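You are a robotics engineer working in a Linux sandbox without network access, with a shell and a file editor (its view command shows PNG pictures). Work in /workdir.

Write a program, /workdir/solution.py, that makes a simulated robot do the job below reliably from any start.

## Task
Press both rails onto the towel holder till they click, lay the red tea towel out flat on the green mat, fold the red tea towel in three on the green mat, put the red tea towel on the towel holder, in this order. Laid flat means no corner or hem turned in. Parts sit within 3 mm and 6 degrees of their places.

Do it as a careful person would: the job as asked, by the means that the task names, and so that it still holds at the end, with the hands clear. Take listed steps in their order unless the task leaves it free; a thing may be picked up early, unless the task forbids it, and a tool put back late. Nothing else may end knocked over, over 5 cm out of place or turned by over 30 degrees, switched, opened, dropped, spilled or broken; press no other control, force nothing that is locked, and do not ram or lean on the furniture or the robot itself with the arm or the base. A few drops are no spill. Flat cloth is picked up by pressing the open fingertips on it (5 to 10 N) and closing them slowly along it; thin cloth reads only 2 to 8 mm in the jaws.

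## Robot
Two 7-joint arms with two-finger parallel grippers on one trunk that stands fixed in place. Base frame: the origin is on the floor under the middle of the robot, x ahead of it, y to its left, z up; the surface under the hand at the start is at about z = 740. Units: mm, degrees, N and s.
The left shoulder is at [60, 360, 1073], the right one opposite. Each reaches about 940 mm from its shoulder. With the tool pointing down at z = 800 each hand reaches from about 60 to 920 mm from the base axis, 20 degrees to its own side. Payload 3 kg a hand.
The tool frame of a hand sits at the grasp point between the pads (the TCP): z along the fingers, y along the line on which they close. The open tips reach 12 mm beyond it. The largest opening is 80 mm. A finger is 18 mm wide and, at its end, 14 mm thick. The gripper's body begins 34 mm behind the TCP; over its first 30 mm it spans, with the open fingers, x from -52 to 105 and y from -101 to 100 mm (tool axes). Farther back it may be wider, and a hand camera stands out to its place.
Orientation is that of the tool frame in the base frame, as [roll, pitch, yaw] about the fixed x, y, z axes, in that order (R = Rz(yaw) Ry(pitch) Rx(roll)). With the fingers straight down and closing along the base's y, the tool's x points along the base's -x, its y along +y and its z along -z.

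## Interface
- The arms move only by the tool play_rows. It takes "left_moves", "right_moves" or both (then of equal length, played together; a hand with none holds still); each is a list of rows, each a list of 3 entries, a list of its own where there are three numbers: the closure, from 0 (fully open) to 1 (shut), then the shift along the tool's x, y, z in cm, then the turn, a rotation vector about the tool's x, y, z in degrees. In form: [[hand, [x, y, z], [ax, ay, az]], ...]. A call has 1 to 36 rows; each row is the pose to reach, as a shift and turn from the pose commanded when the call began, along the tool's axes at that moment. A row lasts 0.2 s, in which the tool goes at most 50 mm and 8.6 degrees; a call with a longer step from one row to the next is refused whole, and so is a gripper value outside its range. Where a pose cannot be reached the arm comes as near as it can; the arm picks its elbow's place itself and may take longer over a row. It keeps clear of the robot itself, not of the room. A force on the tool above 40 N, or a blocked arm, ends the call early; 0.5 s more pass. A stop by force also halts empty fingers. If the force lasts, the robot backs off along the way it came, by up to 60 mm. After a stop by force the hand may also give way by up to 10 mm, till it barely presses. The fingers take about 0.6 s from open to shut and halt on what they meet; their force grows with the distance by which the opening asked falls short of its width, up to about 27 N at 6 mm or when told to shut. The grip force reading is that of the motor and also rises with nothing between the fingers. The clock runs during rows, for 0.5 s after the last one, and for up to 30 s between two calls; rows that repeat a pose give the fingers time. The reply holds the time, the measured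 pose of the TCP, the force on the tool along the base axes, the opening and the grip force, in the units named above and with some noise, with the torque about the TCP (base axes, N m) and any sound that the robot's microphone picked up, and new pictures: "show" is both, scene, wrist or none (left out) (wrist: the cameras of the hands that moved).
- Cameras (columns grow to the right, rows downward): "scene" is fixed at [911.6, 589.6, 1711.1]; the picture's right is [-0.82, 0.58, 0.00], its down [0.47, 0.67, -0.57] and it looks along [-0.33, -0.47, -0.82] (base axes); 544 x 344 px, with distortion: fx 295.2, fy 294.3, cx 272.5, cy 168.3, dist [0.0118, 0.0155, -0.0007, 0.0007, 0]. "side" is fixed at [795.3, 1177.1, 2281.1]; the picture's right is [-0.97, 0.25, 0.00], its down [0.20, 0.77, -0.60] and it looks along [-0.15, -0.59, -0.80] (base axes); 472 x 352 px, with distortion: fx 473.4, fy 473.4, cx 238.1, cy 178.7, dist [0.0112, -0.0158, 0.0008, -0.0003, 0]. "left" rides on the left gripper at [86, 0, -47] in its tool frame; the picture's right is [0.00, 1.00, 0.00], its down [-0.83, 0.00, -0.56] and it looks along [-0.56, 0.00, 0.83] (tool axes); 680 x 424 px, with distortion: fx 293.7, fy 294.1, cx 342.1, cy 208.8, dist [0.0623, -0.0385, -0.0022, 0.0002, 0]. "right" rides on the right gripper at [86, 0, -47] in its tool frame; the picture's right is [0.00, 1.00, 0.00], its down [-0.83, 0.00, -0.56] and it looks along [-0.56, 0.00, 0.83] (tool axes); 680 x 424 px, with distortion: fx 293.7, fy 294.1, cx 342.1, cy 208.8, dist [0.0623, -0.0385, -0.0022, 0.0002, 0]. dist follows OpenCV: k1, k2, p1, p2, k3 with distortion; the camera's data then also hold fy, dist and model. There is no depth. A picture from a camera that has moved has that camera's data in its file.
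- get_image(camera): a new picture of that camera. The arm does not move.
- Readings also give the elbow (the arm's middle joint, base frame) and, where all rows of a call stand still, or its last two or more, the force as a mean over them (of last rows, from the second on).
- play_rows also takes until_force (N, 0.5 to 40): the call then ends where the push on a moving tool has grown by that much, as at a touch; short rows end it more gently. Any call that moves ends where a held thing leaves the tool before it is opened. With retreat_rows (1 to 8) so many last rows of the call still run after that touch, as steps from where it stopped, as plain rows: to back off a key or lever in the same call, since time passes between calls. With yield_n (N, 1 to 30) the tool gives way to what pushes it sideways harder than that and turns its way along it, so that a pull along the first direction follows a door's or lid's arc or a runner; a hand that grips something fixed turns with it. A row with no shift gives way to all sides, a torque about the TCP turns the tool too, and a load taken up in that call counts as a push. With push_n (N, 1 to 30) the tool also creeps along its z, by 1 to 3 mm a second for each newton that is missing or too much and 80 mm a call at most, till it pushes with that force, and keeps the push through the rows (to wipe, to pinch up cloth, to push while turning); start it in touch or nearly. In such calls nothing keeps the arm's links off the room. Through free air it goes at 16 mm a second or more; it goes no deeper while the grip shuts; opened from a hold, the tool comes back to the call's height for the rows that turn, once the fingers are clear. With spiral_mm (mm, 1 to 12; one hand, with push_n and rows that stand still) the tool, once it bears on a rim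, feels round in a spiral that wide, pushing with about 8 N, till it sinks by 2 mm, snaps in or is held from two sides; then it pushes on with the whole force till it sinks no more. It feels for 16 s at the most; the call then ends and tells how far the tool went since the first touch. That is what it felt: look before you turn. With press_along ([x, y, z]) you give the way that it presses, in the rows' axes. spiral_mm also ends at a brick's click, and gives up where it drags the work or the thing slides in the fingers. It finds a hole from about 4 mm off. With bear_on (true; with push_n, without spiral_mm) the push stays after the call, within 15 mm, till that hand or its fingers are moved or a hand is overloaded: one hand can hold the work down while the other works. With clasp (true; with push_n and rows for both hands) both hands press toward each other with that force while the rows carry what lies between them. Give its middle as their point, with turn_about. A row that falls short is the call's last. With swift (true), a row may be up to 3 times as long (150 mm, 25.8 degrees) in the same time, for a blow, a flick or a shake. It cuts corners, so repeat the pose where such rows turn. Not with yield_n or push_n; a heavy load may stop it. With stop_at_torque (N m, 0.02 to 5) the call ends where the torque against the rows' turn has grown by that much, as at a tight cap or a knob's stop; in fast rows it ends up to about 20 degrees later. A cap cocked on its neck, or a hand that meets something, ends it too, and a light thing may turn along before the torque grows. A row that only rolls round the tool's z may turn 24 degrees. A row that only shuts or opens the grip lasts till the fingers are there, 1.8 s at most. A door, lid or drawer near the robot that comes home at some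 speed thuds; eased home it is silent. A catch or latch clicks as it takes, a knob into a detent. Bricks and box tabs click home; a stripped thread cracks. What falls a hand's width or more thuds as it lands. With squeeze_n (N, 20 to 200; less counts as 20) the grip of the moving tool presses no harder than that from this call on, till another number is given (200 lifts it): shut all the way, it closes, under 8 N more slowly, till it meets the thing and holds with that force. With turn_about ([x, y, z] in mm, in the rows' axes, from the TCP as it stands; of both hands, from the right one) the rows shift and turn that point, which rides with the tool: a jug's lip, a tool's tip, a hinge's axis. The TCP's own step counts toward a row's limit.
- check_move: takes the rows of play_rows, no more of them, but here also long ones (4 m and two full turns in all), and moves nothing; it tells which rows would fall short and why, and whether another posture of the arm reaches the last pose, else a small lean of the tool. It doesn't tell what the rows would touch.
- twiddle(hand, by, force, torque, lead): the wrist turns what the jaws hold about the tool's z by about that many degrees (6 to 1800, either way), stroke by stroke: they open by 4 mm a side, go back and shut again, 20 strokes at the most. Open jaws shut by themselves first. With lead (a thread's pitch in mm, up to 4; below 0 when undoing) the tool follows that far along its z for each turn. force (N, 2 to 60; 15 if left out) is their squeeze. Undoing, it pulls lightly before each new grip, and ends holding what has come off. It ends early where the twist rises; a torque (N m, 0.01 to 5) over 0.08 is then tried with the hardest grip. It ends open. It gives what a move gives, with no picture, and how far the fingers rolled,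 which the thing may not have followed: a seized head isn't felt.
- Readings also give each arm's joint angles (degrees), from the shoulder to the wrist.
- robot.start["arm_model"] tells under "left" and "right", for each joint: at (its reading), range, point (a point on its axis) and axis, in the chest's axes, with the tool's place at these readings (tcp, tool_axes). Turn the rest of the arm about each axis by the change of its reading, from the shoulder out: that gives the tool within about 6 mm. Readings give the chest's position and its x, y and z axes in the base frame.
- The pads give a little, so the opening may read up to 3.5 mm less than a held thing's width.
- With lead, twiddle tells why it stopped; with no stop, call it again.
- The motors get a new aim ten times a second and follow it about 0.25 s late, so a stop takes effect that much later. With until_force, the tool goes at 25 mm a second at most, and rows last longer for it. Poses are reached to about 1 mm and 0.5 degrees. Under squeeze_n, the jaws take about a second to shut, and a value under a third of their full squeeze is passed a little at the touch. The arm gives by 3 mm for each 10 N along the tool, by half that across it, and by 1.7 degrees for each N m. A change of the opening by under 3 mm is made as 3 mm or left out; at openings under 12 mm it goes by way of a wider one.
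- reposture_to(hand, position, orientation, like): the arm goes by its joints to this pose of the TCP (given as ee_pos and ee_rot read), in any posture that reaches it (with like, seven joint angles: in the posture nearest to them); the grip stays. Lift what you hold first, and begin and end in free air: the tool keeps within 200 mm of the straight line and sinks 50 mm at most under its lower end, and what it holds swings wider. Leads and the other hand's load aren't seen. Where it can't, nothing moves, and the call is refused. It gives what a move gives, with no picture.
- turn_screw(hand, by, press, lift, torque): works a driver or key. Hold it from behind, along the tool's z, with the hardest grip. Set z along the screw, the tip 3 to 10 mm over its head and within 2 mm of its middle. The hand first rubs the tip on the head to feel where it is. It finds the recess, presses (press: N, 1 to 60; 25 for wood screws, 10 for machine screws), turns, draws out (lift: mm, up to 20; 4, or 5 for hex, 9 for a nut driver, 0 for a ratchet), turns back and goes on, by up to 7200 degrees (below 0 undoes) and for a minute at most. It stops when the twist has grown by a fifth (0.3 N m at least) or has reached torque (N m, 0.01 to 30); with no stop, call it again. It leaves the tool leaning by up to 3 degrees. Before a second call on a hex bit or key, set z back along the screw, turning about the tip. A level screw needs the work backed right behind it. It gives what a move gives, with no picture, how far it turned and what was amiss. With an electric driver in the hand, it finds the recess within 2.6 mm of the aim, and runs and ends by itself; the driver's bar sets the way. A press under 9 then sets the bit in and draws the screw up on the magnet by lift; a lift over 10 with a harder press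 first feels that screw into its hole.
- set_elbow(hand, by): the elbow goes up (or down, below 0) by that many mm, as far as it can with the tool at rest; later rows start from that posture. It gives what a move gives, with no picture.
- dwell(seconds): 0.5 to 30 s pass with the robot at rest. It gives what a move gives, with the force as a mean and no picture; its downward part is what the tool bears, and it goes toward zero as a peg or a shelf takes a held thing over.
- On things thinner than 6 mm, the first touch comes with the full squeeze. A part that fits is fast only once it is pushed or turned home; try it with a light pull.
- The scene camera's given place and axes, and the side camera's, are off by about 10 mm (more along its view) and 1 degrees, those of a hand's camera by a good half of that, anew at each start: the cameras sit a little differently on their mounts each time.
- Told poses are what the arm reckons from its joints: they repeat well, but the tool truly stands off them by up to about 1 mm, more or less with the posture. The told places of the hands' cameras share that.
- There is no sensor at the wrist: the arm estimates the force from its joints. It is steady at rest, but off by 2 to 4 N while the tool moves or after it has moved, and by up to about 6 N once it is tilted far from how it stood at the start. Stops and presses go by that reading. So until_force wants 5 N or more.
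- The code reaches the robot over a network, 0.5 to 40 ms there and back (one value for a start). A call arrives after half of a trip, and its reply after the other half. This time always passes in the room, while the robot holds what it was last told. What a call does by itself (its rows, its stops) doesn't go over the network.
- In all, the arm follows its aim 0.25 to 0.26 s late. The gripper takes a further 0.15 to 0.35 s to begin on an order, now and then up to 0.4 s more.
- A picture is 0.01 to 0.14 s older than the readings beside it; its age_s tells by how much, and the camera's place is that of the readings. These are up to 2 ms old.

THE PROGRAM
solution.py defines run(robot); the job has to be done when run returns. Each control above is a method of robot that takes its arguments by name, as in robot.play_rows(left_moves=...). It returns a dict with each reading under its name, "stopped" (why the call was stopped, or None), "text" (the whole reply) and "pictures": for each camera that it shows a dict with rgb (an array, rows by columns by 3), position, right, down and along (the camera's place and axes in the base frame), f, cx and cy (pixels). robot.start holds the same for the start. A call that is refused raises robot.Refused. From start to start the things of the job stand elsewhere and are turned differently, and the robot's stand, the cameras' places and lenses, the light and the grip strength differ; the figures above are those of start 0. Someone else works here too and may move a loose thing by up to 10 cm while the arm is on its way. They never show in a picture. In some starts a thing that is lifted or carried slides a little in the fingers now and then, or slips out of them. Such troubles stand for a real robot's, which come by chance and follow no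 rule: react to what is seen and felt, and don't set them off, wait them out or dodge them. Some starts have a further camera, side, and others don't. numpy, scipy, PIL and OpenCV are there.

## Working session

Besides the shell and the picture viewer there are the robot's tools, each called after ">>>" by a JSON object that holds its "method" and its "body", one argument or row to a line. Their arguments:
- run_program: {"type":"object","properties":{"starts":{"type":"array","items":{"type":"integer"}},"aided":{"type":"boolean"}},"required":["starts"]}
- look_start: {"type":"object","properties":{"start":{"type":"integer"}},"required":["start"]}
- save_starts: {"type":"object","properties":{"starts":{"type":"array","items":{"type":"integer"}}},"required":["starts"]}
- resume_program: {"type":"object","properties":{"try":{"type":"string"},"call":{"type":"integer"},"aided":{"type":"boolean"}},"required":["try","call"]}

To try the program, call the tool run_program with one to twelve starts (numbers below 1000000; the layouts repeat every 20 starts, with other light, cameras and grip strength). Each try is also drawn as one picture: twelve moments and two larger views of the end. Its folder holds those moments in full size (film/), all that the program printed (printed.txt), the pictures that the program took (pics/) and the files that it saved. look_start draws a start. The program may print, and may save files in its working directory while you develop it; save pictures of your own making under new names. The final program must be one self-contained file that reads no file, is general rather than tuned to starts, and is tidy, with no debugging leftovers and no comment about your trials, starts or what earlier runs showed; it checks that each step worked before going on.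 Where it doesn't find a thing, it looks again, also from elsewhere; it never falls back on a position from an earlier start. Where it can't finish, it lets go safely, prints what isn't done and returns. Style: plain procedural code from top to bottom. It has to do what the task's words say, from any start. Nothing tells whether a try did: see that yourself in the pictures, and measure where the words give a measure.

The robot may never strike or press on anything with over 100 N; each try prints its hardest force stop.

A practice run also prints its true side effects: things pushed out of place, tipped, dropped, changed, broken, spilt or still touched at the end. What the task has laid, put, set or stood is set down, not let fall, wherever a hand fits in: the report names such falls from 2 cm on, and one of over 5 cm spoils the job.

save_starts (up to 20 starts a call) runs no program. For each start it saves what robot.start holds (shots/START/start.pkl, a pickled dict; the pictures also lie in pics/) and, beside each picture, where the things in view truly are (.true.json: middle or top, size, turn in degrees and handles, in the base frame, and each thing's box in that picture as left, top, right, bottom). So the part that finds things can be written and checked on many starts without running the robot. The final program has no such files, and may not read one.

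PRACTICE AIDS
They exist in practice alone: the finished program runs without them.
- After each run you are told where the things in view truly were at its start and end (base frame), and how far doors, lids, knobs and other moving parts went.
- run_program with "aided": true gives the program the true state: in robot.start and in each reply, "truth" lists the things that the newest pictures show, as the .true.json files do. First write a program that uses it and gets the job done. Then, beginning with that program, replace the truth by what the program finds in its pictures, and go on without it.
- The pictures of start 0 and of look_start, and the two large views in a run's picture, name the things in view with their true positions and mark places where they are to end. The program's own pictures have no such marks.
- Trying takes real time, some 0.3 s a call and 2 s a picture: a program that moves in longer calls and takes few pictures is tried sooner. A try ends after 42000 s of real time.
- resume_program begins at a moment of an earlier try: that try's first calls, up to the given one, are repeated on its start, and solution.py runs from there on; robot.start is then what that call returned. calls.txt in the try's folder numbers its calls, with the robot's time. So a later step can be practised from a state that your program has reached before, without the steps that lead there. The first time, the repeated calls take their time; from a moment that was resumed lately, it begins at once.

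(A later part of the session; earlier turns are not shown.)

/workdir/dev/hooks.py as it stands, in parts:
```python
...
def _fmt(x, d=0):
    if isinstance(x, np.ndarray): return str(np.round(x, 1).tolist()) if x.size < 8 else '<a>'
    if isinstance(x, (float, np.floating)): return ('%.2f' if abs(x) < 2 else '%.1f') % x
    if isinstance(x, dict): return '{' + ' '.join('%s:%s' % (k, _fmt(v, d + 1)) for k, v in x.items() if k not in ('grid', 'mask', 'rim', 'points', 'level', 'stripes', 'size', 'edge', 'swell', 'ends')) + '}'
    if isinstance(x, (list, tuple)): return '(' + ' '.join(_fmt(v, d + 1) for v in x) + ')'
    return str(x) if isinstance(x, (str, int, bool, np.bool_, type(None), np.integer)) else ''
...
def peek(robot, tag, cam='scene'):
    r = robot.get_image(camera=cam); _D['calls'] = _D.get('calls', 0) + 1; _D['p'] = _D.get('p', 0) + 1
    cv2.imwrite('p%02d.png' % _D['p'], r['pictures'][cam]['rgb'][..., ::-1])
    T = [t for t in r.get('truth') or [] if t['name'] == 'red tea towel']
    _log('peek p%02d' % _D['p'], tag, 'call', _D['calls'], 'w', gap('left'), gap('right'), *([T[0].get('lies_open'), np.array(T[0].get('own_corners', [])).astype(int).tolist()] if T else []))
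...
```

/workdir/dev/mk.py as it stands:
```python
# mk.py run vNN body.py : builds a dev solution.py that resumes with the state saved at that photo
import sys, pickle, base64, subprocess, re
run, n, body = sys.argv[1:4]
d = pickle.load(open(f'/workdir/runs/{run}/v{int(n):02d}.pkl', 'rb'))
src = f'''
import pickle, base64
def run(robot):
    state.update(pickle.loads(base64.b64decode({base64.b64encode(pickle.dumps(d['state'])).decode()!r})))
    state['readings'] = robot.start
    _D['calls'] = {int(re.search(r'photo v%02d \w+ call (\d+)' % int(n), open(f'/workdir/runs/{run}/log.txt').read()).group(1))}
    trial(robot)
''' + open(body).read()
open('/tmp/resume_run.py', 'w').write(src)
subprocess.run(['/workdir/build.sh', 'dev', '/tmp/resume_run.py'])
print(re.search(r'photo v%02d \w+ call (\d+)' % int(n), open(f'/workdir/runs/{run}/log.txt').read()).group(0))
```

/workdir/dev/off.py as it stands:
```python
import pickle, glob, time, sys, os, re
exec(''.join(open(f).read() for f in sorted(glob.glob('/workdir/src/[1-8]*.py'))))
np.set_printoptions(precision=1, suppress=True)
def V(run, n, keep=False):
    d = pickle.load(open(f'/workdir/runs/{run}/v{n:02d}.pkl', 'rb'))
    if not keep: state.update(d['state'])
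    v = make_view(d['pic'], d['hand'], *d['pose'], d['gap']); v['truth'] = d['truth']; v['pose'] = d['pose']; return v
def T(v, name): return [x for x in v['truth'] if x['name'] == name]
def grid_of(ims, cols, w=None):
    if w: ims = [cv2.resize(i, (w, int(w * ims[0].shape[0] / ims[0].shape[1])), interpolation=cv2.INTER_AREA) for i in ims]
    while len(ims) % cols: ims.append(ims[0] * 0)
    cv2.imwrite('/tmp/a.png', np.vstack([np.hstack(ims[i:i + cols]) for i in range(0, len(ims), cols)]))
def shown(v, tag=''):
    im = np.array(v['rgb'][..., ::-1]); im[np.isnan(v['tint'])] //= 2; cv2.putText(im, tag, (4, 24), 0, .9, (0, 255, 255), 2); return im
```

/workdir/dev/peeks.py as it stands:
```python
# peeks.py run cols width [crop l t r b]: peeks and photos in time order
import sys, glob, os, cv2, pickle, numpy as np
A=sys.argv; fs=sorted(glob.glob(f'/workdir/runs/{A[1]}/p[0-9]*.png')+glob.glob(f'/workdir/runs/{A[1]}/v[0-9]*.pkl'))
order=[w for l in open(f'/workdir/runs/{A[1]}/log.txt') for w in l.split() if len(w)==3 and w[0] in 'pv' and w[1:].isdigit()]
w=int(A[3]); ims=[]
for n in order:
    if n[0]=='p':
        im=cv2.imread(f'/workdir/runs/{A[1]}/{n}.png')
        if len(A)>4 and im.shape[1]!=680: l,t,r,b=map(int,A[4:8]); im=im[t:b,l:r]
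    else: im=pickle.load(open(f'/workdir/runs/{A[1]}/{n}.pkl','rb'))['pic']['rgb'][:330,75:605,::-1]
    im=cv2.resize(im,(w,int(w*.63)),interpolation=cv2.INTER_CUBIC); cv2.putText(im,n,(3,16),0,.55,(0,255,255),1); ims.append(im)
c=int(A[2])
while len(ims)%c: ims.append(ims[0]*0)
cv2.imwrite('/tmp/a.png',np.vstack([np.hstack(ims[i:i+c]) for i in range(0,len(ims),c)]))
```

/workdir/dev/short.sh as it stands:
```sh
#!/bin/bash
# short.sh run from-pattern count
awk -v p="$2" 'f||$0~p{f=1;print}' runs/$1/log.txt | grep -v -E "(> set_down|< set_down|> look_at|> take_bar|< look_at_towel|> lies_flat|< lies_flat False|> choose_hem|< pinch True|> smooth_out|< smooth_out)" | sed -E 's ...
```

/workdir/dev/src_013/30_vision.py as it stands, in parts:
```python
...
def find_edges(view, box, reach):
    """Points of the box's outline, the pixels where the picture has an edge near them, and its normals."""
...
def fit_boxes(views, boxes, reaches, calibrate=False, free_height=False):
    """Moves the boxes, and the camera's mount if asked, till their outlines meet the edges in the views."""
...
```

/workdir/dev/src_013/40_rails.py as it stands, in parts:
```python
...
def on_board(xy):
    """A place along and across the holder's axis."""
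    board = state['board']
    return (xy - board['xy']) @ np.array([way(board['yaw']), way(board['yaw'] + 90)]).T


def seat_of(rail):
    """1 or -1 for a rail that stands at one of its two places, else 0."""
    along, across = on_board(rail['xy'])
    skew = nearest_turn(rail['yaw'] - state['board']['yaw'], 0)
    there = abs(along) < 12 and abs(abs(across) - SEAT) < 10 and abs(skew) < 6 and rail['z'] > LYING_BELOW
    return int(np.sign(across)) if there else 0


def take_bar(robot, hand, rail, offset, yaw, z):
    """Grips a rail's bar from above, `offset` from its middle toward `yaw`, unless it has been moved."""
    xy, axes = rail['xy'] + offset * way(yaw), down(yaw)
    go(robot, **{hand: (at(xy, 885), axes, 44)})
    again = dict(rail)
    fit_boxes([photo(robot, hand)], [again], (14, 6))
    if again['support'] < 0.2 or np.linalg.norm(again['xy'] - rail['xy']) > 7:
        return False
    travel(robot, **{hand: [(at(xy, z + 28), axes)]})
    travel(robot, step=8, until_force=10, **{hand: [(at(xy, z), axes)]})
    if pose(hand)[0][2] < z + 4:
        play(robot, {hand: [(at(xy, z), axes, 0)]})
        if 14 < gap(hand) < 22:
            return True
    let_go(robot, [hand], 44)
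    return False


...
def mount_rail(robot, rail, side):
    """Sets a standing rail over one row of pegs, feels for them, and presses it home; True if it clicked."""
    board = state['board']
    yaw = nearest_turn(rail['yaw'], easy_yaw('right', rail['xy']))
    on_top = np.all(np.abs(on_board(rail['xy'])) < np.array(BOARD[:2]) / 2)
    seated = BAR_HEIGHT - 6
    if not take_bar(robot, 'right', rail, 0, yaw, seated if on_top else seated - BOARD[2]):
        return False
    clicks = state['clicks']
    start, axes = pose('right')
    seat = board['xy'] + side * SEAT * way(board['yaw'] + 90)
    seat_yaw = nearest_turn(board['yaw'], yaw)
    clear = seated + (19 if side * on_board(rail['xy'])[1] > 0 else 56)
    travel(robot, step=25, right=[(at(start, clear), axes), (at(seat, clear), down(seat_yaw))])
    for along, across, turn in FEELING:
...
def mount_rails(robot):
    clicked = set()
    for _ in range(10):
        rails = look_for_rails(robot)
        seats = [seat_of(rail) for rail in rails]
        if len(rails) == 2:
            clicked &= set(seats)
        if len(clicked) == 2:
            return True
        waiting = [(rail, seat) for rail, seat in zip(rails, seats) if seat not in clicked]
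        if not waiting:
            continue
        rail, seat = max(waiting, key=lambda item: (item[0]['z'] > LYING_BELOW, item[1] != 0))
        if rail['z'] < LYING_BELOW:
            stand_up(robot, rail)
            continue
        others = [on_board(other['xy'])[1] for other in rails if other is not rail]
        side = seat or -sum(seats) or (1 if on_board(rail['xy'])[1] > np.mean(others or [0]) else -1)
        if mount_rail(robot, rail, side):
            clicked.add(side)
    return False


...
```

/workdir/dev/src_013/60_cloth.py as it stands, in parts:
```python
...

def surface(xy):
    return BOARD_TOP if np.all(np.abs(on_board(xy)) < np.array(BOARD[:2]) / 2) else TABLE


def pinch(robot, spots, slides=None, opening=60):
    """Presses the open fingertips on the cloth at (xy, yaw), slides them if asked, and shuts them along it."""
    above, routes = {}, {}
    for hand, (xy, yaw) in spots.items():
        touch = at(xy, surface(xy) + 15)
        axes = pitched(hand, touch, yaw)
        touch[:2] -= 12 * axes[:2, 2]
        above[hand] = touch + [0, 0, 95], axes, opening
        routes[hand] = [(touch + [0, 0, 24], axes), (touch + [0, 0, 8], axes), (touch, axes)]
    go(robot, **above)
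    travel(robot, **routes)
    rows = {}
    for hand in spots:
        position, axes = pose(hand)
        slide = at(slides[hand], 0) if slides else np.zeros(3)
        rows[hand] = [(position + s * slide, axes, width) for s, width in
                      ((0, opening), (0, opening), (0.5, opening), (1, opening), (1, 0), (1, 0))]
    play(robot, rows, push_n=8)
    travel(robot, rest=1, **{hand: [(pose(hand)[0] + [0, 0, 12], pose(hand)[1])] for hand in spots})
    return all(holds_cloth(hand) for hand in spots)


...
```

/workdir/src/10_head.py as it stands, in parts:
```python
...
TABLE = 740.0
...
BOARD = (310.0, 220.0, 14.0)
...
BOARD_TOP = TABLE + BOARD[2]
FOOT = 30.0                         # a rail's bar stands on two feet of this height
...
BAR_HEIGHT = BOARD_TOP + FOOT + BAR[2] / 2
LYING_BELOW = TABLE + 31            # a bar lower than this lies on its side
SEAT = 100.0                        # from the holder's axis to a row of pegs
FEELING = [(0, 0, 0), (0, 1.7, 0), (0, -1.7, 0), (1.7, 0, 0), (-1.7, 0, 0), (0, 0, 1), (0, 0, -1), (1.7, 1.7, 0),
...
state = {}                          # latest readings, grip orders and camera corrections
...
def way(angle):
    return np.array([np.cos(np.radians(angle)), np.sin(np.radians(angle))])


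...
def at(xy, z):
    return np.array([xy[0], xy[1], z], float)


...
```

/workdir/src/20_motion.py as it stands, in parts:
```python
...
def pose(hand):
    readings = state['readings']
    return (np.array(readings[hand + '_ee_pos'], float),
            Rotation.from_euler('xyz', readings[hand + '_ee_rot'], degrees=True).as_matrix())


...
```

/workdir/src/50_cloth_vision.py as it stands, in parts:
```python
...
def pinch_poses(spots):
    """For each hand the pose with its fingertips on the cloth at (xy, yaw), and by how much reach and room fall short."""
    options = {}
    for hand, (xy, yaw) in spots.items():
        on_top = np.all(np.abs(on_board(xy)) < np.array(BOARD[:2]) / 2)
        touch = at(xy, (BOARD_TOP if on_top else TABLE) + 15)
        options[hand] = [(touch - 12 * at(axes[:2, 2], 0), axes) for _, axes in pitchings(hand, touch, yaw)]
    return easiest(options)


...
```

```bash
cd /workdir; grep -v -E "> (choose|pinch|lay_by|look|lies)" runs/018_start14/log.txt | cut -c1-260 | head -60; python3 dev/peeks.py 018_start14 3 600 40 60 424 300
```

```text
 253.8    0 photo v01 left call 116 0.98 [[763, 105, 741], [493, 92, 741], [510, -350, 741], [783, -335, 744]]
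 253.8    1 {left:{spot:([514.5, -201.1] 1.95) turn:-90.0 astray:0.29 away:[-0.0, 1.0]} right:{spot:([757.5, -190.6] 182.7) turn:90.0 astray:2.7 away:[-0.0, 1.0]}}
 253.8    1 > fold_towel ({xy:[631.9, -124.2] opened:0.93 cut_off:False})
 269.9   90     ! call 119 {'push_n': 8} l [511.8, -202.7, 756.0] F[0.8, 1.0, 8.4] w3.0 r [758.6, -190.2, 754.2] F[-0.7, -1.5, 8.2] w2.8 miss 2  []
 270.8  100     ! call 120 {} l [511.9, -201.8, 762.0] F[-0.2, 1.4, -2.2] w2.8 r [757.8, -191.4, 761.2] F[0.6, 0.0, -0.3] w2.8 miss 6  []
 270.8  100   < pinch True w 2.8 2.8
 270.8  100   > hang ({left:-90.0 right:90.0} [670.0, -25.1] 1060.0 140)
 276.0  143     ! call 122 {'until_force': 5} l [670.2, 103.0, 1060.2] F[0.5, -2.7, -1.5] w2.8 r [669.6, -153.8, 1060.4] F[0.0, 0.3, 0.0] w2.8 miss 12 stopped in row 4 (right hand): the force on the tool changed by as much as was asked; the  []
 276.0  145     peek p01 travel call 123 w 2.8 2.8 0.05 [[669, -163, 768], [675, 108, 769], [670, 117, 925], [659, -156, 919]]
 276.0  145   < hang 125.4 w 2.8 2.8
 281.7  196   peek p02 travel call 125 w 2.8 2.8 0.34 [[665, -160, 741], [664, 109, 743], [518, 116, 743], [515, -157, 745]]
 285.4  221 < fold_towel True w 29.8 29.8
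 289.2  231   photo v02 left call 128 0.35 [[665, -161, 741], [669, 109, 741], [543, 125, 744], [518, -151, 746]]
 289.2  231 < look_at_towel {xy:[594.4, -17.7] opened:0.32 cut_off:False} w 13.8 13.8
 289.2  231 < lies_folded True w 13.8 13.8
 289.2  231 True ([594.7, -18.4] 283.5 151.2 88.2)
 289.2  231 > slide_holder ([693.0, -396.0] 163.2)
 289.2  231   > take_bar (right {xy:[723.5, -422.0] z:795.1 yaw:162.9 support:0.85 feet:[-0.3, -1.0]} 0 -17.1 793.0)
 292.2  240     photo v03 right call 130 0.35 [[665, -161, 741], [669, 109, 741], [543, 125, 744], [518, -151, 746]]
 296.9  254   < take_bar True w 13.8 18.0
 306.5  292     photo v04 right call 138 0.35 [[665, -161, 741], [669, 109, 741], [543, 125, 744], [518, -151, 746]]
 306.5  292   < look_at_holder True w 13.8 14.0
 306.5  292 < slide_holder True w 13.8 14.0
 310.3  302   photo v05 left call 140 0.35 [[665, -161, 741], [669, 109, 741], [543, 125, 744], [518, -151, 746]]
 310.3  302 < look_at_towel {xy:[593.7, -19.3] opened:0.32 cut_off:False} w 13.8 14.0
 310.3  302 ([589.5, -150.8] 88.1 [-1.0, 0.3] -16.7)
 310.3  302 > carry_stack ({xy:[593.7, -19.3] opened:0.32 cut_off:False})
 319.2  378     ! call 143 {'push_n': 8} r [590.5, -150.0, 756.3] F[0.5, -1.0, 8.4] w7.0 miss 1  []
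 320.2  394   < pinch True w 13.8 7.0
 327.7  509   peek p03 travel call 146 w 13.8 6.2 0.09 [[889, -451, 1037], [894, -513, 875], [961, -434, 874], [889, -437, 1055]]
 332.5  579   peek p04 travel call 148 w 13.8 6.2 0.29 [[569, -409, 756], [781, -480, 755], [846, -384, 756], [581, -328, 770]]
 339.3  685   ! call 149 {'push_n': 4} r [570.8, -360.5, 773.0] F[0.2, -1.7, 0.7] w78.2 miss 3  []
 341.0  707 < carry_stack True w 13.8 78.2
 343.4  715   photo v06 right call 152 0.32 [[564, -418, 757], [781, -480, 755], [847, -386, 756], [598, -291, 768]]
 343.4  715 < look_at_towel {xy:[701.9, -391.3] opened:0.29 cut_off:False} w 13.8 14.2
 343.4  715 < lies_folded True w 13.8 14.2
 343.4  715 True ([699.8, -384.5] 277.7 148.9 160.6)
```

View /tmp/a.png

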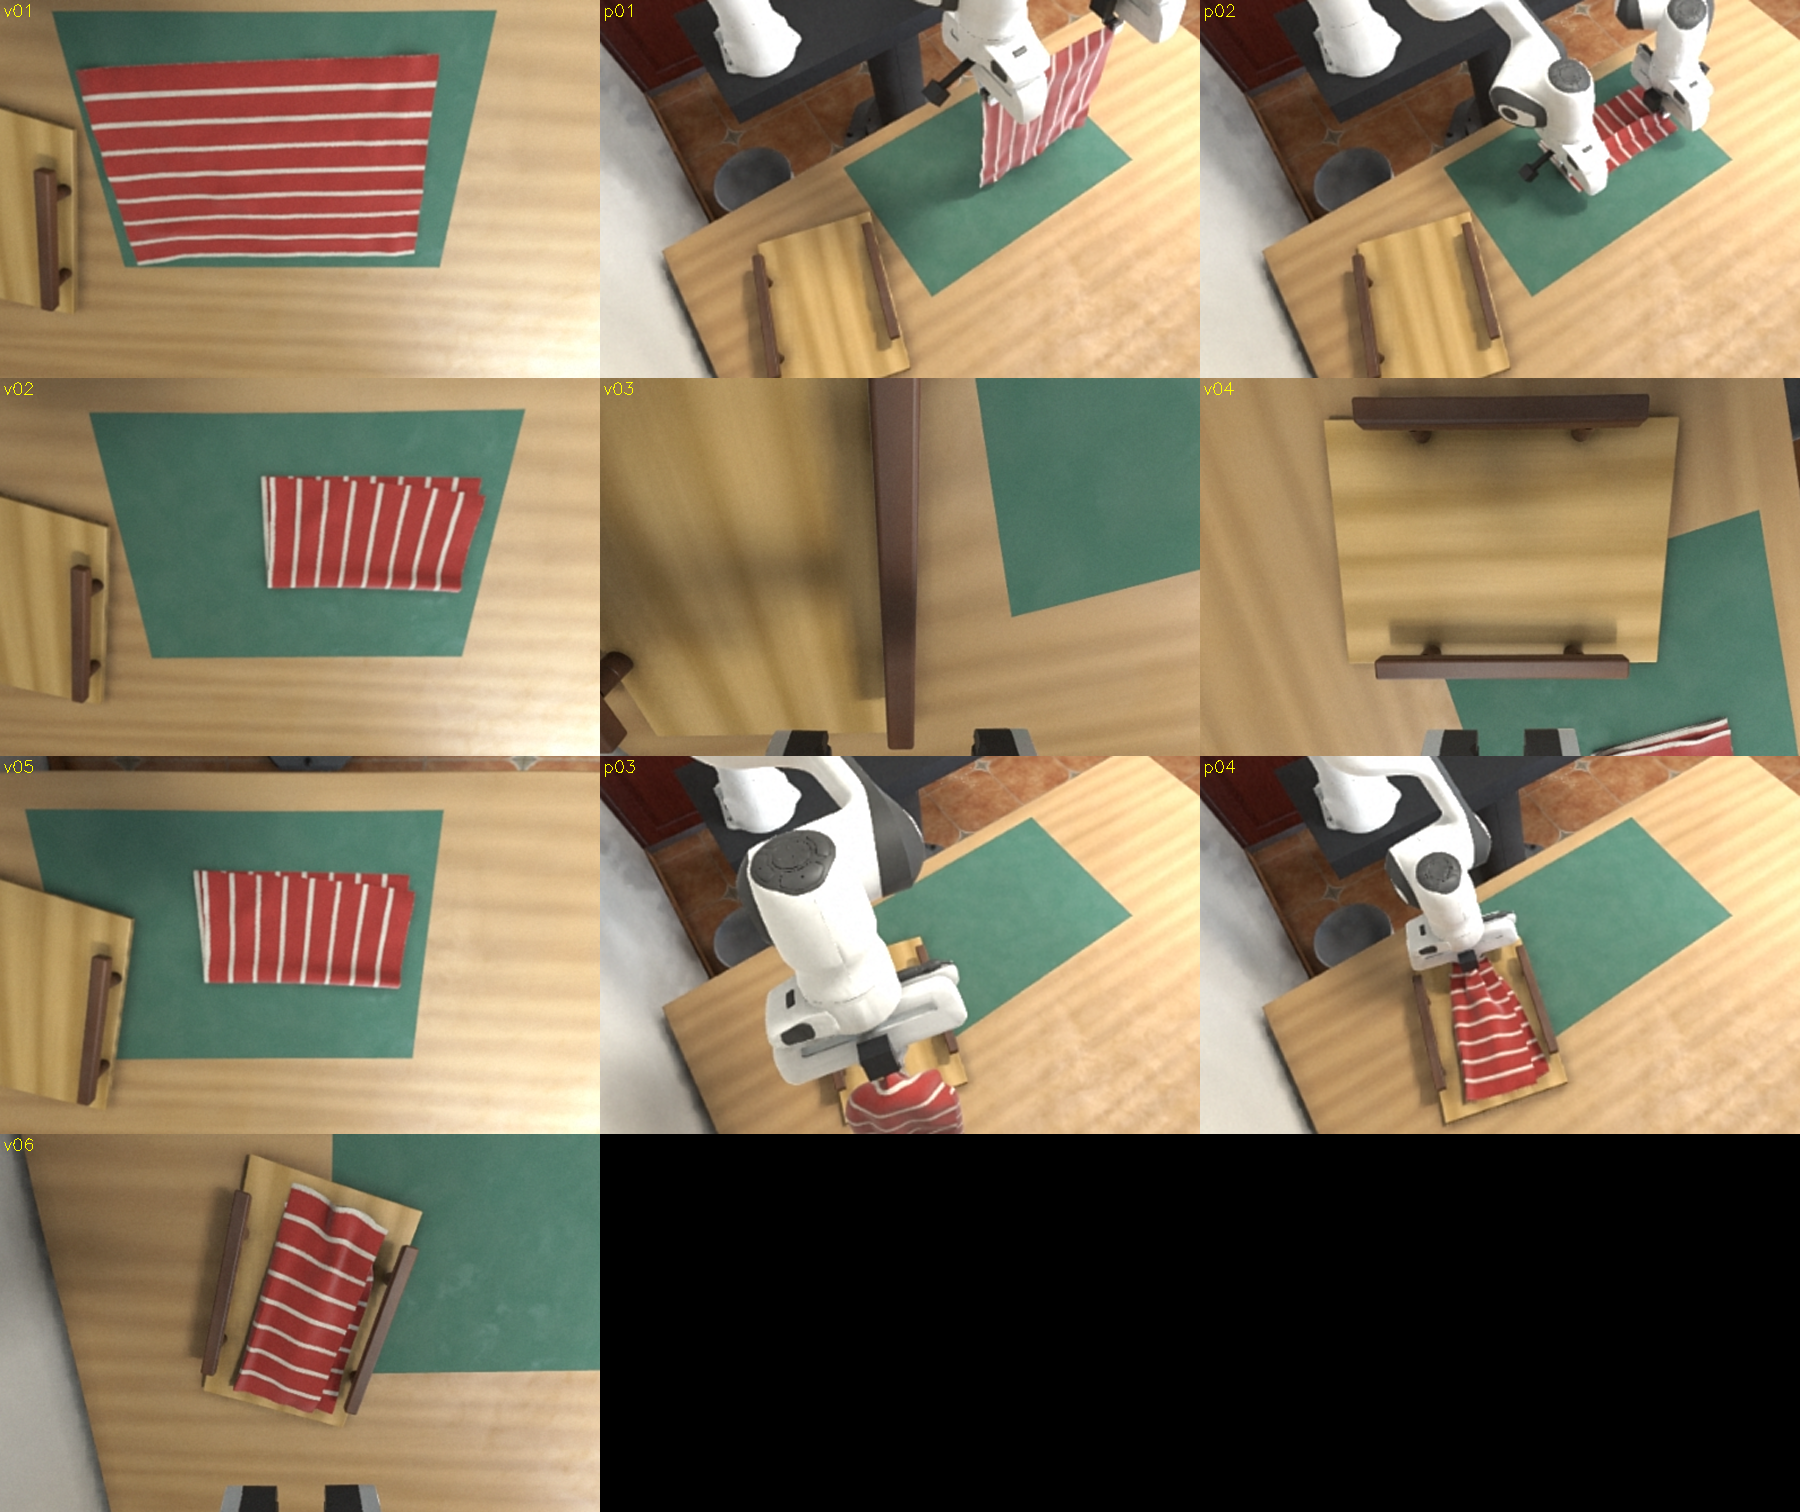

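```bash
cd /workdir; dev/short.sh 013_start3 "slide_holder" 14 260; echo; dev/short.sh 013_start5 "v08" 50 240; cat > /tmp/t.py <<'EOF'
exec(open('/workdir/dev/off.py').read())
ims=[]
for run,n in (('013_start3',12),('013_start3',13),('013_start5',10),('013_start5',11),('013_start5',12),('013_start5',13)):
    v=V(run,n); im=shown(v,f'{run[4:]} {n}')
    print(run,n,[(t['centre'],t['yaw'],t['tilt']) for t in T(v,'side rail')],[(t['centre'],t['yaw']) for t in T(v,'towel holder')])
    if (run,n)==('013_start3',13):
        rail=max(state['rails'], key=lambda r:r['xy'][1]); again=dict(rail); 
        for reach in (14,):
            l,p,nn=find_edges(v,again,reach)
            for q in p: cv2.circle(im,tuple(int(x) for x in q),2,(0,255,0),-1)
        fit_boxes([v],[again],(14,6)); print(rail,again)
    ims.append(im)
grid_of(ims,3,600)
EOF
python3 /tmp/t.py
```

```text
 64.3 294 > slide_holder ([450.8, -354.0] 173.7)
 67.8 307 photo v13 right call 49 0.22
 67.8 307 < take_bar False w 14.1 44.0
 71.2 317 photo v14 right call 51 0.22
 72.8 322 photo v15 right call 53 0.22
 72.8 322 < look_at_holder True w 14.1 14.0
 76.3 331 photo v16 right call 55 0.22
 76.3 331 < take_bar False w 14.1 44.0
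 79.7 341 photo v17 right call 57 0.22
 81.4 347 photo v18 right call 59 0.22
 81.4 347 < look_at_holder True w 14.1 14.0
 84.8 356 photo v19 right call 61 0.22
 84.8 356 < take_bar False w 14.1 44.0
 88.2 364 photo v20 right call 63 0.22

 16.5 68 photo v08 right call 13 0.2
 20.3 82 < take_bar True w 14.1 17.9
 21.9 90 ! call 17 {} r [428.1, -379.2, 806.3] F[-0.9, 0.2, 1.2] w0.0 miss 1 stopped in row 4 (right hand): the held thing left the tool; the commanded pose is now the []
 24.5 97 < mount_rail False w 14.1 43.5
 27.8 109 photo v09 right call 21 0.2
 29.4 115 photo v10 right call 23 0.2
 33.3 129 photo v11 right call 25 0.2
 33.3 129 < look_at_holder True w 14.1 13.4
 33.3 129 > mount_rail ({xy:[439.3, -380.8] z:777.1 yaw:86.2 support:0.9 feet:[1.0, -0.1]} 1)
 35.9 138 photo v12 right call 27 0.2
 39.8 153 < take_bar True w 14.1 17.6
 43.5 174 ! call 33 {'until_force': 6} r [427.8, -380.3, 789.6] F[-1.9, -1.5, 0.2] w17.6 miss 21 []
 43.5 174 > press_home (0)
 45.4 188 ! call 34 {'push_n': 22} r [427.3, -380.1, 788.6] F[-7.7, -2.4, 22.3] w17.3 miss 1 []
 46.9 198 ! call 35 {'push_n': 30} r [428.2, -379.8, 781.0] F[1.2, -1.1, -0.3] w17.9 miss 8 stopped in row 5 (right hand): the force on the tool passed its limit at 40 N (the reading []
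 48.8 212 ! call 36 {'push_n': 30} r [428.2, -379.9, 781.0] F[-7.7, -2.0, 29.5] w17.6 miss 0 []
 48.8 212 < press_home False w 14.1 17.6
 51.8 226 ! call 38 {} r [427.6, -379.8, 840.9] F[0.0, -1.9, 1.4] w43.8 miss 10 []
 51.8 226 < mount_rail False w 14.1 43.8
 55.1 239 photo v13 right call 40 0.2
 56.6 246 photo v14 right call 42 0.2
 56.6 246 < look_at_holder True w 14.1 13.8
 56.6 246 > mount_rail ({xy:[434.6, -381.3] z:778.8 yaw:85.8 support:0.7 feet:[1.0, -0.1]} 1)
 60.4 262 photo v15 right call 44 0.2
 64.3 277 < take_bar True w 14.1 17.6
 68.1 298 ! call 50 {'until_force': 6} r [427.4, -379.0, 786.2] F[-0.4, -1.3, 0.0] w17.6 miss 17 stopped in row 7 (right hand): the force on the tool passed its limit at 40 N (the reading []
 68.1 298 > press_home (0)
 70.0 310 ! call 51 {'push_n': 22} r [427.6, -379.0, 786.2] F[-5.4, -0.9, 19.8] w17.6 miss 0 []
 71.5 317 ! call 52 {'push_n': 30} r [427.5, -379.2, 780.9] F[0.8, 0.7, 0.0] w17.6 miss 5 stopped in row 5 (right hand): the force on the tool passed its limit at 60 N (the reading []
 73.4 329 ! call 53 {'push_n': 30} r [427.6, -379.1, 780.9] F[-9.0, 2.4, 30.3] w17.6 miss 0 []
 73.4 329 < press_home False w 14.1 17.6
 76.6 341 ! call 55 {} r [427.8, -378.7, 841.4] F[-0.8, -1.5, -0.3] w43.8 miss 10 []
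 76.6 341 < mount_rail False w 14.1 43.8
 80.0 351 photo v16 right call 57 0.2
 80.0 351 < look_at_holder True w 14.1 13.8
 80.0 351 > mount_rail ({xy:[435.5, -380.3] z:778.6 yaw:85.2 support:0.5 feet:[1.0, -0.1]} 1)
 83.8 361 photo v17 right call 59 0.2
 87.8 372 < take_bar True w 14.1 17.3
 91.6 388 ! call 65 {'until_force': 6} r [427.8, -380.2, 787.3] F[0.3, -2.0, 3.5] w17.3 miss 18 []
 91.6 388 > press_home (0)
 93.5 401 ! call 66 {'push_n': 22} r [428.0, -380.2, 787.2] F[-4.6, -2.2, 20.2] w17.3 miss 0 []
 95.4 414 ! call 67 {'push_n': 30} r [428.1, -380.0, 786.4] F[-6.9, -2.5, 29.0] w17.3 miss 1 []
 97.3 430 ! call 68 {'push_n': 30} r [428.2, -380.0, 786.3] F[-7.1, -2.4, 29.0] w17.3 miss 0 []
 97.3 430 < press_home False w 14.1 17.3
 100.5 444 ! call 70 {} r [428.6, -380.4, 847.2] F[-0.9, 0.2, 0.8] w44.5 miss 9 []
 100.5 444 < mount_rail False w 14.1 44.5
 103.8 454 photo v18 right call 72 0.2
 103.8 454 < look_at_holder True w 14.1 14.4
 103.8 454 > mount_rail ({xy:[436.9, -380.0] z:778.8 yaw:86.0 support:0.5 feet:[1.0, -0.1]} 1)
 107.6 465 photo v19 right call 74 0.2Traceback (most recent call last):
  File "/tmp/t.py", line 5, in <module>
    print(run,n,[(t['centre'],t['yaw'],t['tilt']) for t in T(v,'side rail')],[(t['centre'],t['yaw']) for t in T(v,'towel holder')])
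                                                                               ~^^^^^^^^^^
KeyError: 'centre'
```

View /tmp/a.png

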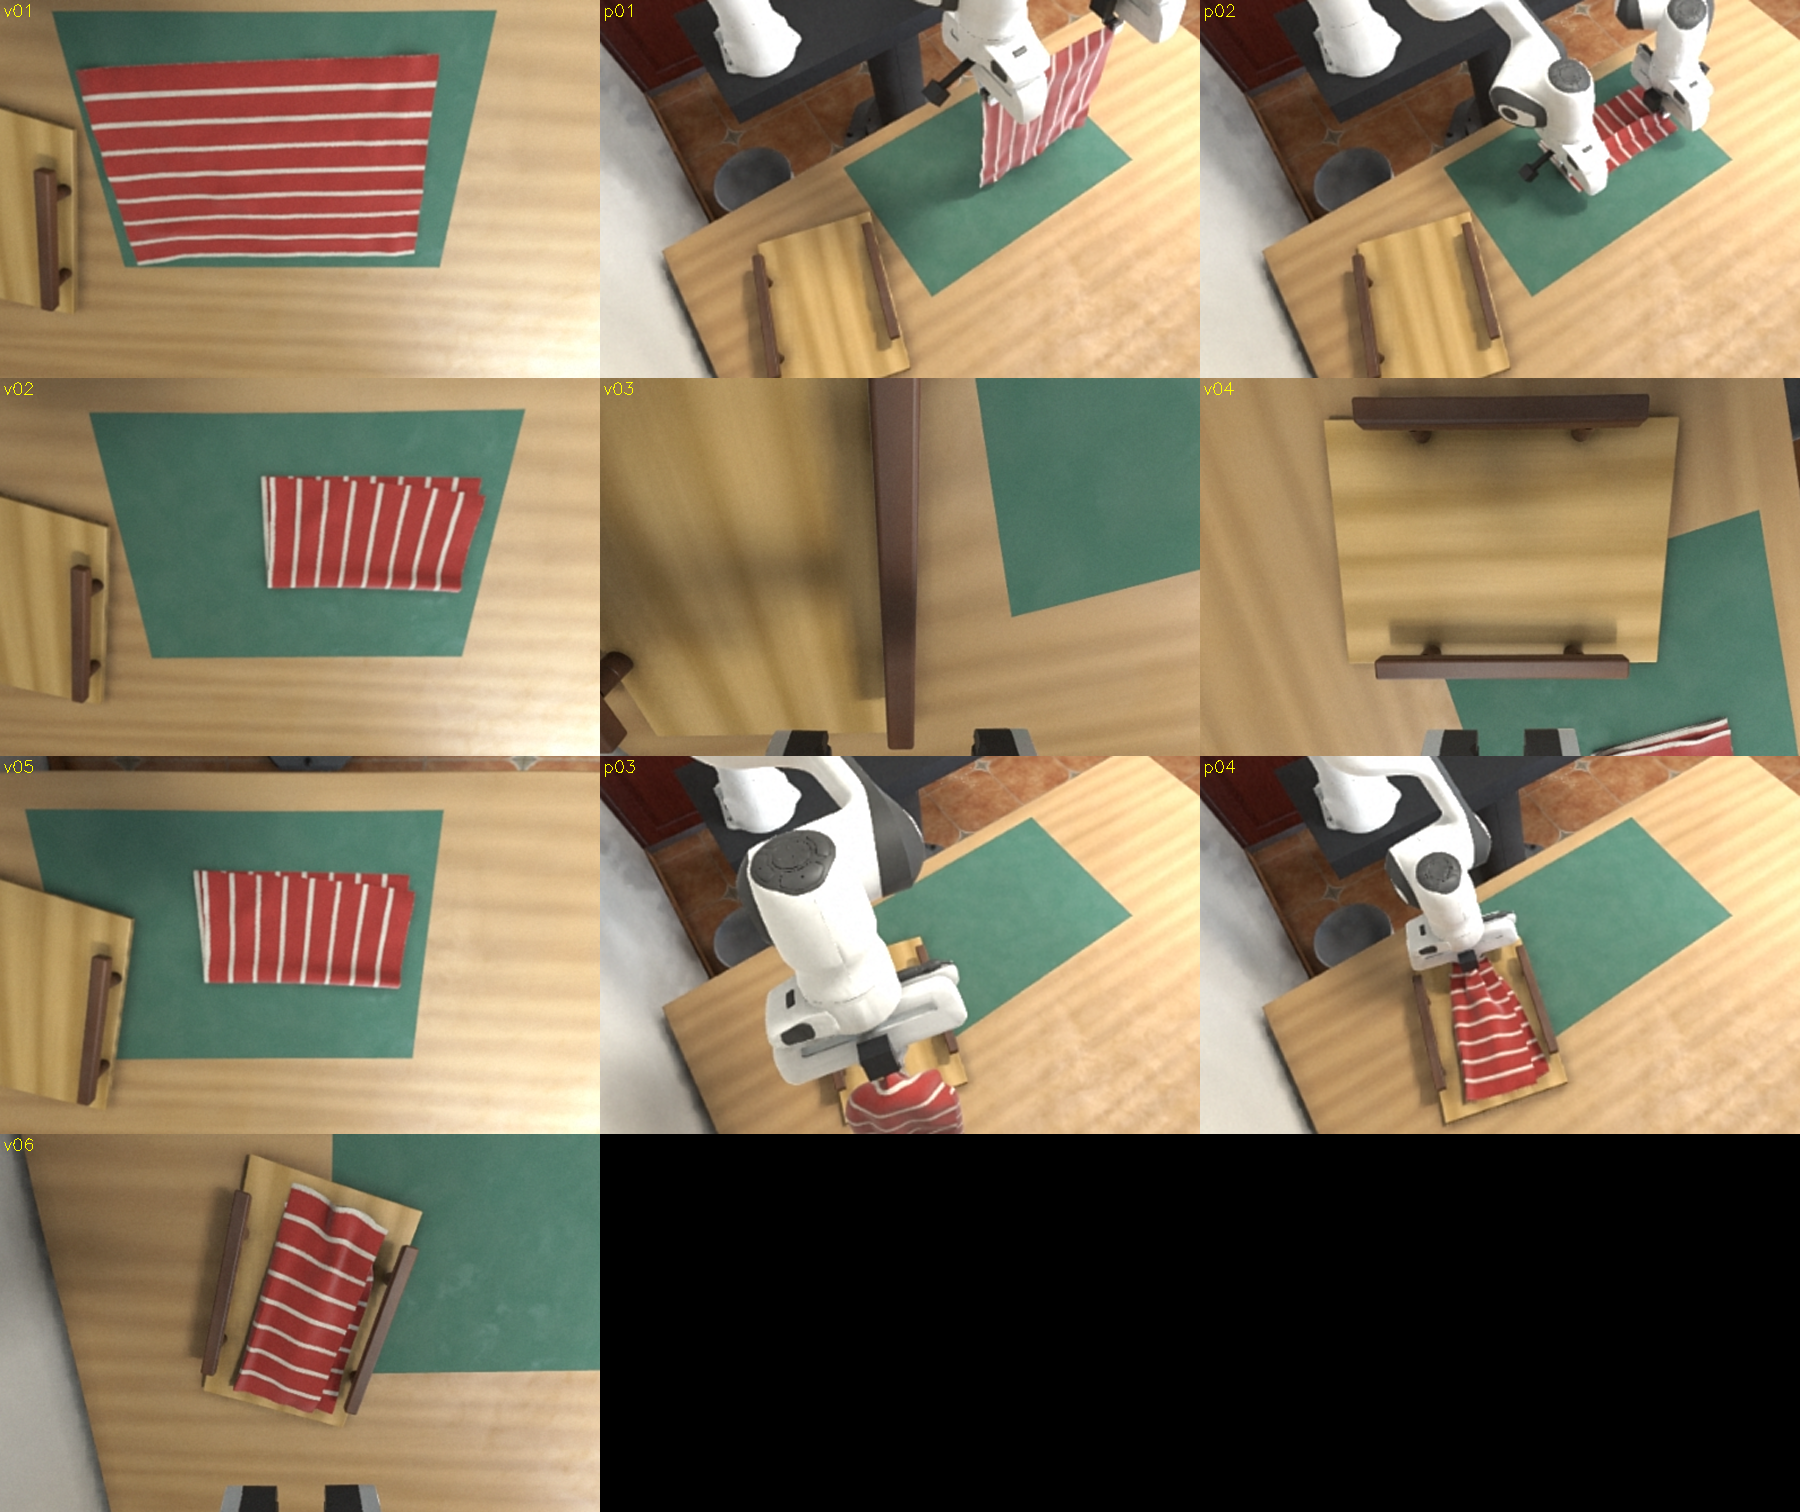

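```bash
cd /workdir; sed -i "s/\[(t\['centre'\],t\['yaw'\]) for t in T(v,'towel holder')\]/[(t.get('centre'),t['yaw']) for t in T(v,'towel holder')][:1]/" /tmp/t.py; python3 /tmp/t.py
```

```text
013_start3 12 [([440.0, -344.0, 778.0], -96.0, 0), ([462.0, -145.0, 778.0], -96.0, 0)] [([451.0, -245.0, 754.0], -96.0)]
013_start3 13 [([440.0, -344.0, 778.0], -96.0, 0), ([462.0, -145.0, 778.0], -96.0, 0)] [([451.0, -245.0, 754.0], -96.0)]
{'xy': array([ 461.9, -144.8]), 'z': np.float64(797.1506950114039), 'yaw': np.float64(173.73327676529084), 'size': array([220.,  18.,  18.]), 'edge': -1, 'swell': np.float64(-2.628468766317399), 'support': np.float64(1.0147058823529411), 'feet': array([-0.1, -1. ])} {'xy': array([ 453.8, -143.5]), 'z': np.float64(797.1506950114039), 'yaw': np.float64(173.76908390288153), 'size': array([220.,  18.,  18.]), 'edge': -1, 'swell': np.float64(-2.628468766317399), 'support': np.float64(0.6323529411764706), 'feet': array([-0.1, -1. ])}
013_start5 10 [([452.0, -383.0, 770.0], 176.0, 72), ([563.0, -391.0, 778.0], 176.0, 0)] [([527.0, -388.0, 754.0], 176.0)]
013_start5 11 [([452.0, -383.0, 770.0], 176.0, 72), ([563.0, -391.0, 778.0], 176.0, 0)] [([527.0, -388.0, 754.0], 176.0)]
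013_start5 12 [([452.0, -383.0, 770.0], 176.0, 72), ([563.0, -391.0, 778.0], 176.0, 0)] [([527.0, -388.0, 754.0], 176.0)]
013_start5 13 [([447.0, -384.0, 771.0], 176.0, 69), ([563.0, -391.0, 778.0], 176.0, 0)] [([527.0, -388.0, 754.0], 176.0)]
```

View /tmp/a.png

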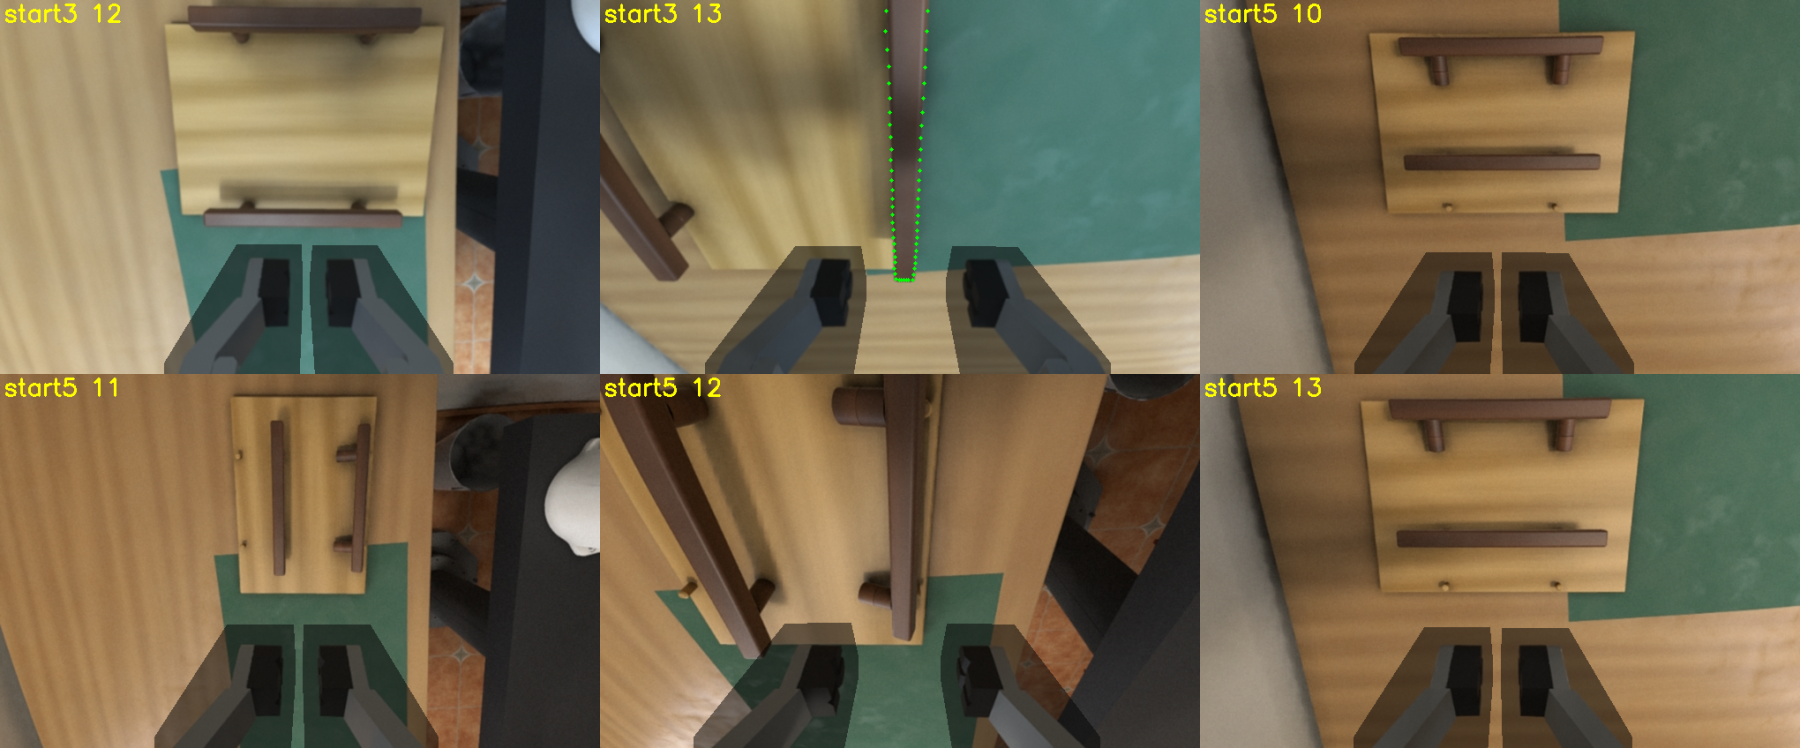

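```bash
cd /workdir; python3 - <<'EOF'
p='src/40_rails.py'; s=open(p).read()
s=s.replace('''    if again['support'] < 0.2 or np.linalg.norm(again['xy'] - rail['xy']) > 7:
        return False
''','''    shift = again['xy'] - rail['xy']
    if again['support'] < 0.2 or abs(shift @ way(yaw + 90)) > 6 or abs(shift @ way(yaw)) > 22:
        return False
''')
s=s.replace('''def seat_of(rail):''','''def surface(xy):
    return BOARD_TOP if np.all(np.abs(on_board(xy)) < np.array(BOARD[:2]) / 2) else TABLE


def stands(rail):
    """Whether the bar is as high as it is on its feet."""
    return rail['z'] > surface(rail['xy']) + FOOT + 1


def seat_of(rail):''')
s=s.replace("and abs(skew) < 6 and rail['z'] > LYING_BELOW","and abs(skew) < 6 and stands(rail)")
s=s.replace('''    on_top = np.all(np.abs(on_board(rail['xy'])) < np.array(BOARD[:2]) / 2)
    seated = BAR_HEIGHT - 6
    if not take_bar(robot, 'right', rail, 0, yaw, seated if on_top else seated - BOARD[2]):''','''    seated = BAR_HEIGHT - 6
    if not take_bar(robot, 'right', rail, 0, yaw, seated - BOARD_TOP + surface(rail['xy'])):''')
s=s.replace("(item[0]['z'] > LYING_BELOW, item[1] != 0)","(stands(item[0]), item[1] != 0)")
s=s.replace("        if rail['z'] < LYING_BELOW:\n","        if not stands(rail):\n")
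open(p,'w').write(s)
p='src/10_head.py'; s=open(p).read()
s=s.replace("LYING_BELOW = TABLE + 31            # a bar lower than this lies on its side\n","")
open(p,'w').write(s)
p='src/50_cloth_vision.py'; s=open(p).read()
s=s.replace('''        on_top = np.all(np.abs(on_board(xy)) < np.array(BOARD[:2]) / 2)
        touch = at(xy, (BOARD_TOP if on_top else TABLE) + 15)
''','''        touch = at(xy, surface(xy) + 15)
''')
open(p,'w').write(s)
EOF
grep -h -o "mount_rail ({xy:[^}]*z:[0-9.]*" runs/01[23]*/log.txt | sed 's/.*z://' | sort -n | tr '\n' ' '
cat > /tmp/body.py <<'EOF'
LIMIT = 1200
def trial(robot):
    global travel
    tv = travel; flag = [0]
    def travel(robot, *a, **k):
        r = tv(robot, *a, **k)
        if flag[0] and k.get('step') in (30, 10): peek(robot, 'travel %s %s' % (_fmt(pose('left')[0]), _fmt(pose('right')[0])))
        return r
    global stand_up
    su = stand_up
    def stand_up(*a):
        flag[0] = 1; su(*a); flag[0] = 0
    print(mount_rails(robot))
EOF
python3 dev/mk.py 013_start5 11 /tmp/body.py
```

```text
777.1 777.7 778.6 778.7 778.8 778.8 778.9 779.0 779.1 779.3 779.5 779.5 779.5 782.8 783.0 783.1 783.6 784.1 784.1 784.2 784.3 784.3 784.3 784.4 784.5 784.5 784.5 784.6 784.7 784.7 784.7 784.8 784.8 784.9 784.9 784.9 784.9 784.9 785.0 785.0 785.0 785.1 785.1 785.1 785.1 785.1 785.2 785.2 785.2 785.2 785.2 785.3 785.4 785.4 785.4 785.5 785.5 785.5 785.5 785.6 785.7 785.7 785.8 785.8 785.8 785.9 786.0 786.4 786.5 786.5 786.6 786.6 786.6 786.6 786.7 786.7 786.8 786.8 786.8 786.9 787.0 787.1 787.2 787.2 787.2 787.2 787.3 787.3 787.4 787.5 787.5 787.6 787.7 787.7 787.7 787.7 787.8 787.9 788.0 788.0 788.0 788.0 788.1 788.1 788.1 788.4 788.4 788.6 788.6 788.7 788.9 789.0 789.1 789.3 789.4 789.6 790.0 790.2 790.2 790.3 790.4 790.4 790.6 790.7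 790.8 790.8 790.9 791.1 791.3 791.3 791.4 791.5 791.6 791.8 791.8 791.9 792.3 792.6 792.8 793.0 793.2 793.4 793.4 793.6 1329 solution.py
photo v11 right call 25
```

>>> {"method": "resume_program", "body": {
  "try": "013_start5",
  "call": 25,
  "aided": true
}}

```text
start 5: the program ran to its end; ended at 147 s after 73 calls; force stops 0; side effects: none; picture: runs/019_start5/film.png
truly, at the start (base frame, mm): towel holder middle [527.0, -388.0, 754.0], turned 176.0 degrees; side rail middle [491.0, -385.0, 778.0], turned 176.0 degrees; side rail middle [563.0, -391.0, 778.0], turned 176.0 degrees; red tea towel middle [495.0, 332.0, 767.0], its own corners [[516.0, 312.0, 741.0], [574.0, 243.0, 767.0], [432.0, 313.0, 743.0], [506.0, 478.0, 741.0]], 20% lying open; green mat top [520.0, -55.0, 740.0], turned -90.0 degrees; towel holder top [527.0, -388.0, 754.0], turned 176.0 degrees
truly, at the end (base frame, mm): towel holder middle [526.0, -388.0, 754.0], turned 176.0 degrees; side rail middle [427.0, -381.0, 778.0], turned 176.0 degrees; side rail middle [626.0, -396.0, 778.0], turned 176.0 degrees; red tea towel middle [495.0, 332.0, 767.0], its own corners [[516.0, 312.0, 741.0], [574.0, 243.0, 767.0], [432.0, 313.0, 743.0], [506.0, 478.0, 741.0]], 20% lying open; green mat top [520.0, -55.0, 740.0], turned -90.0 degrees; towel holder top [526.0, -388.0, 754.0], turned 176.0 degrees
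True
```

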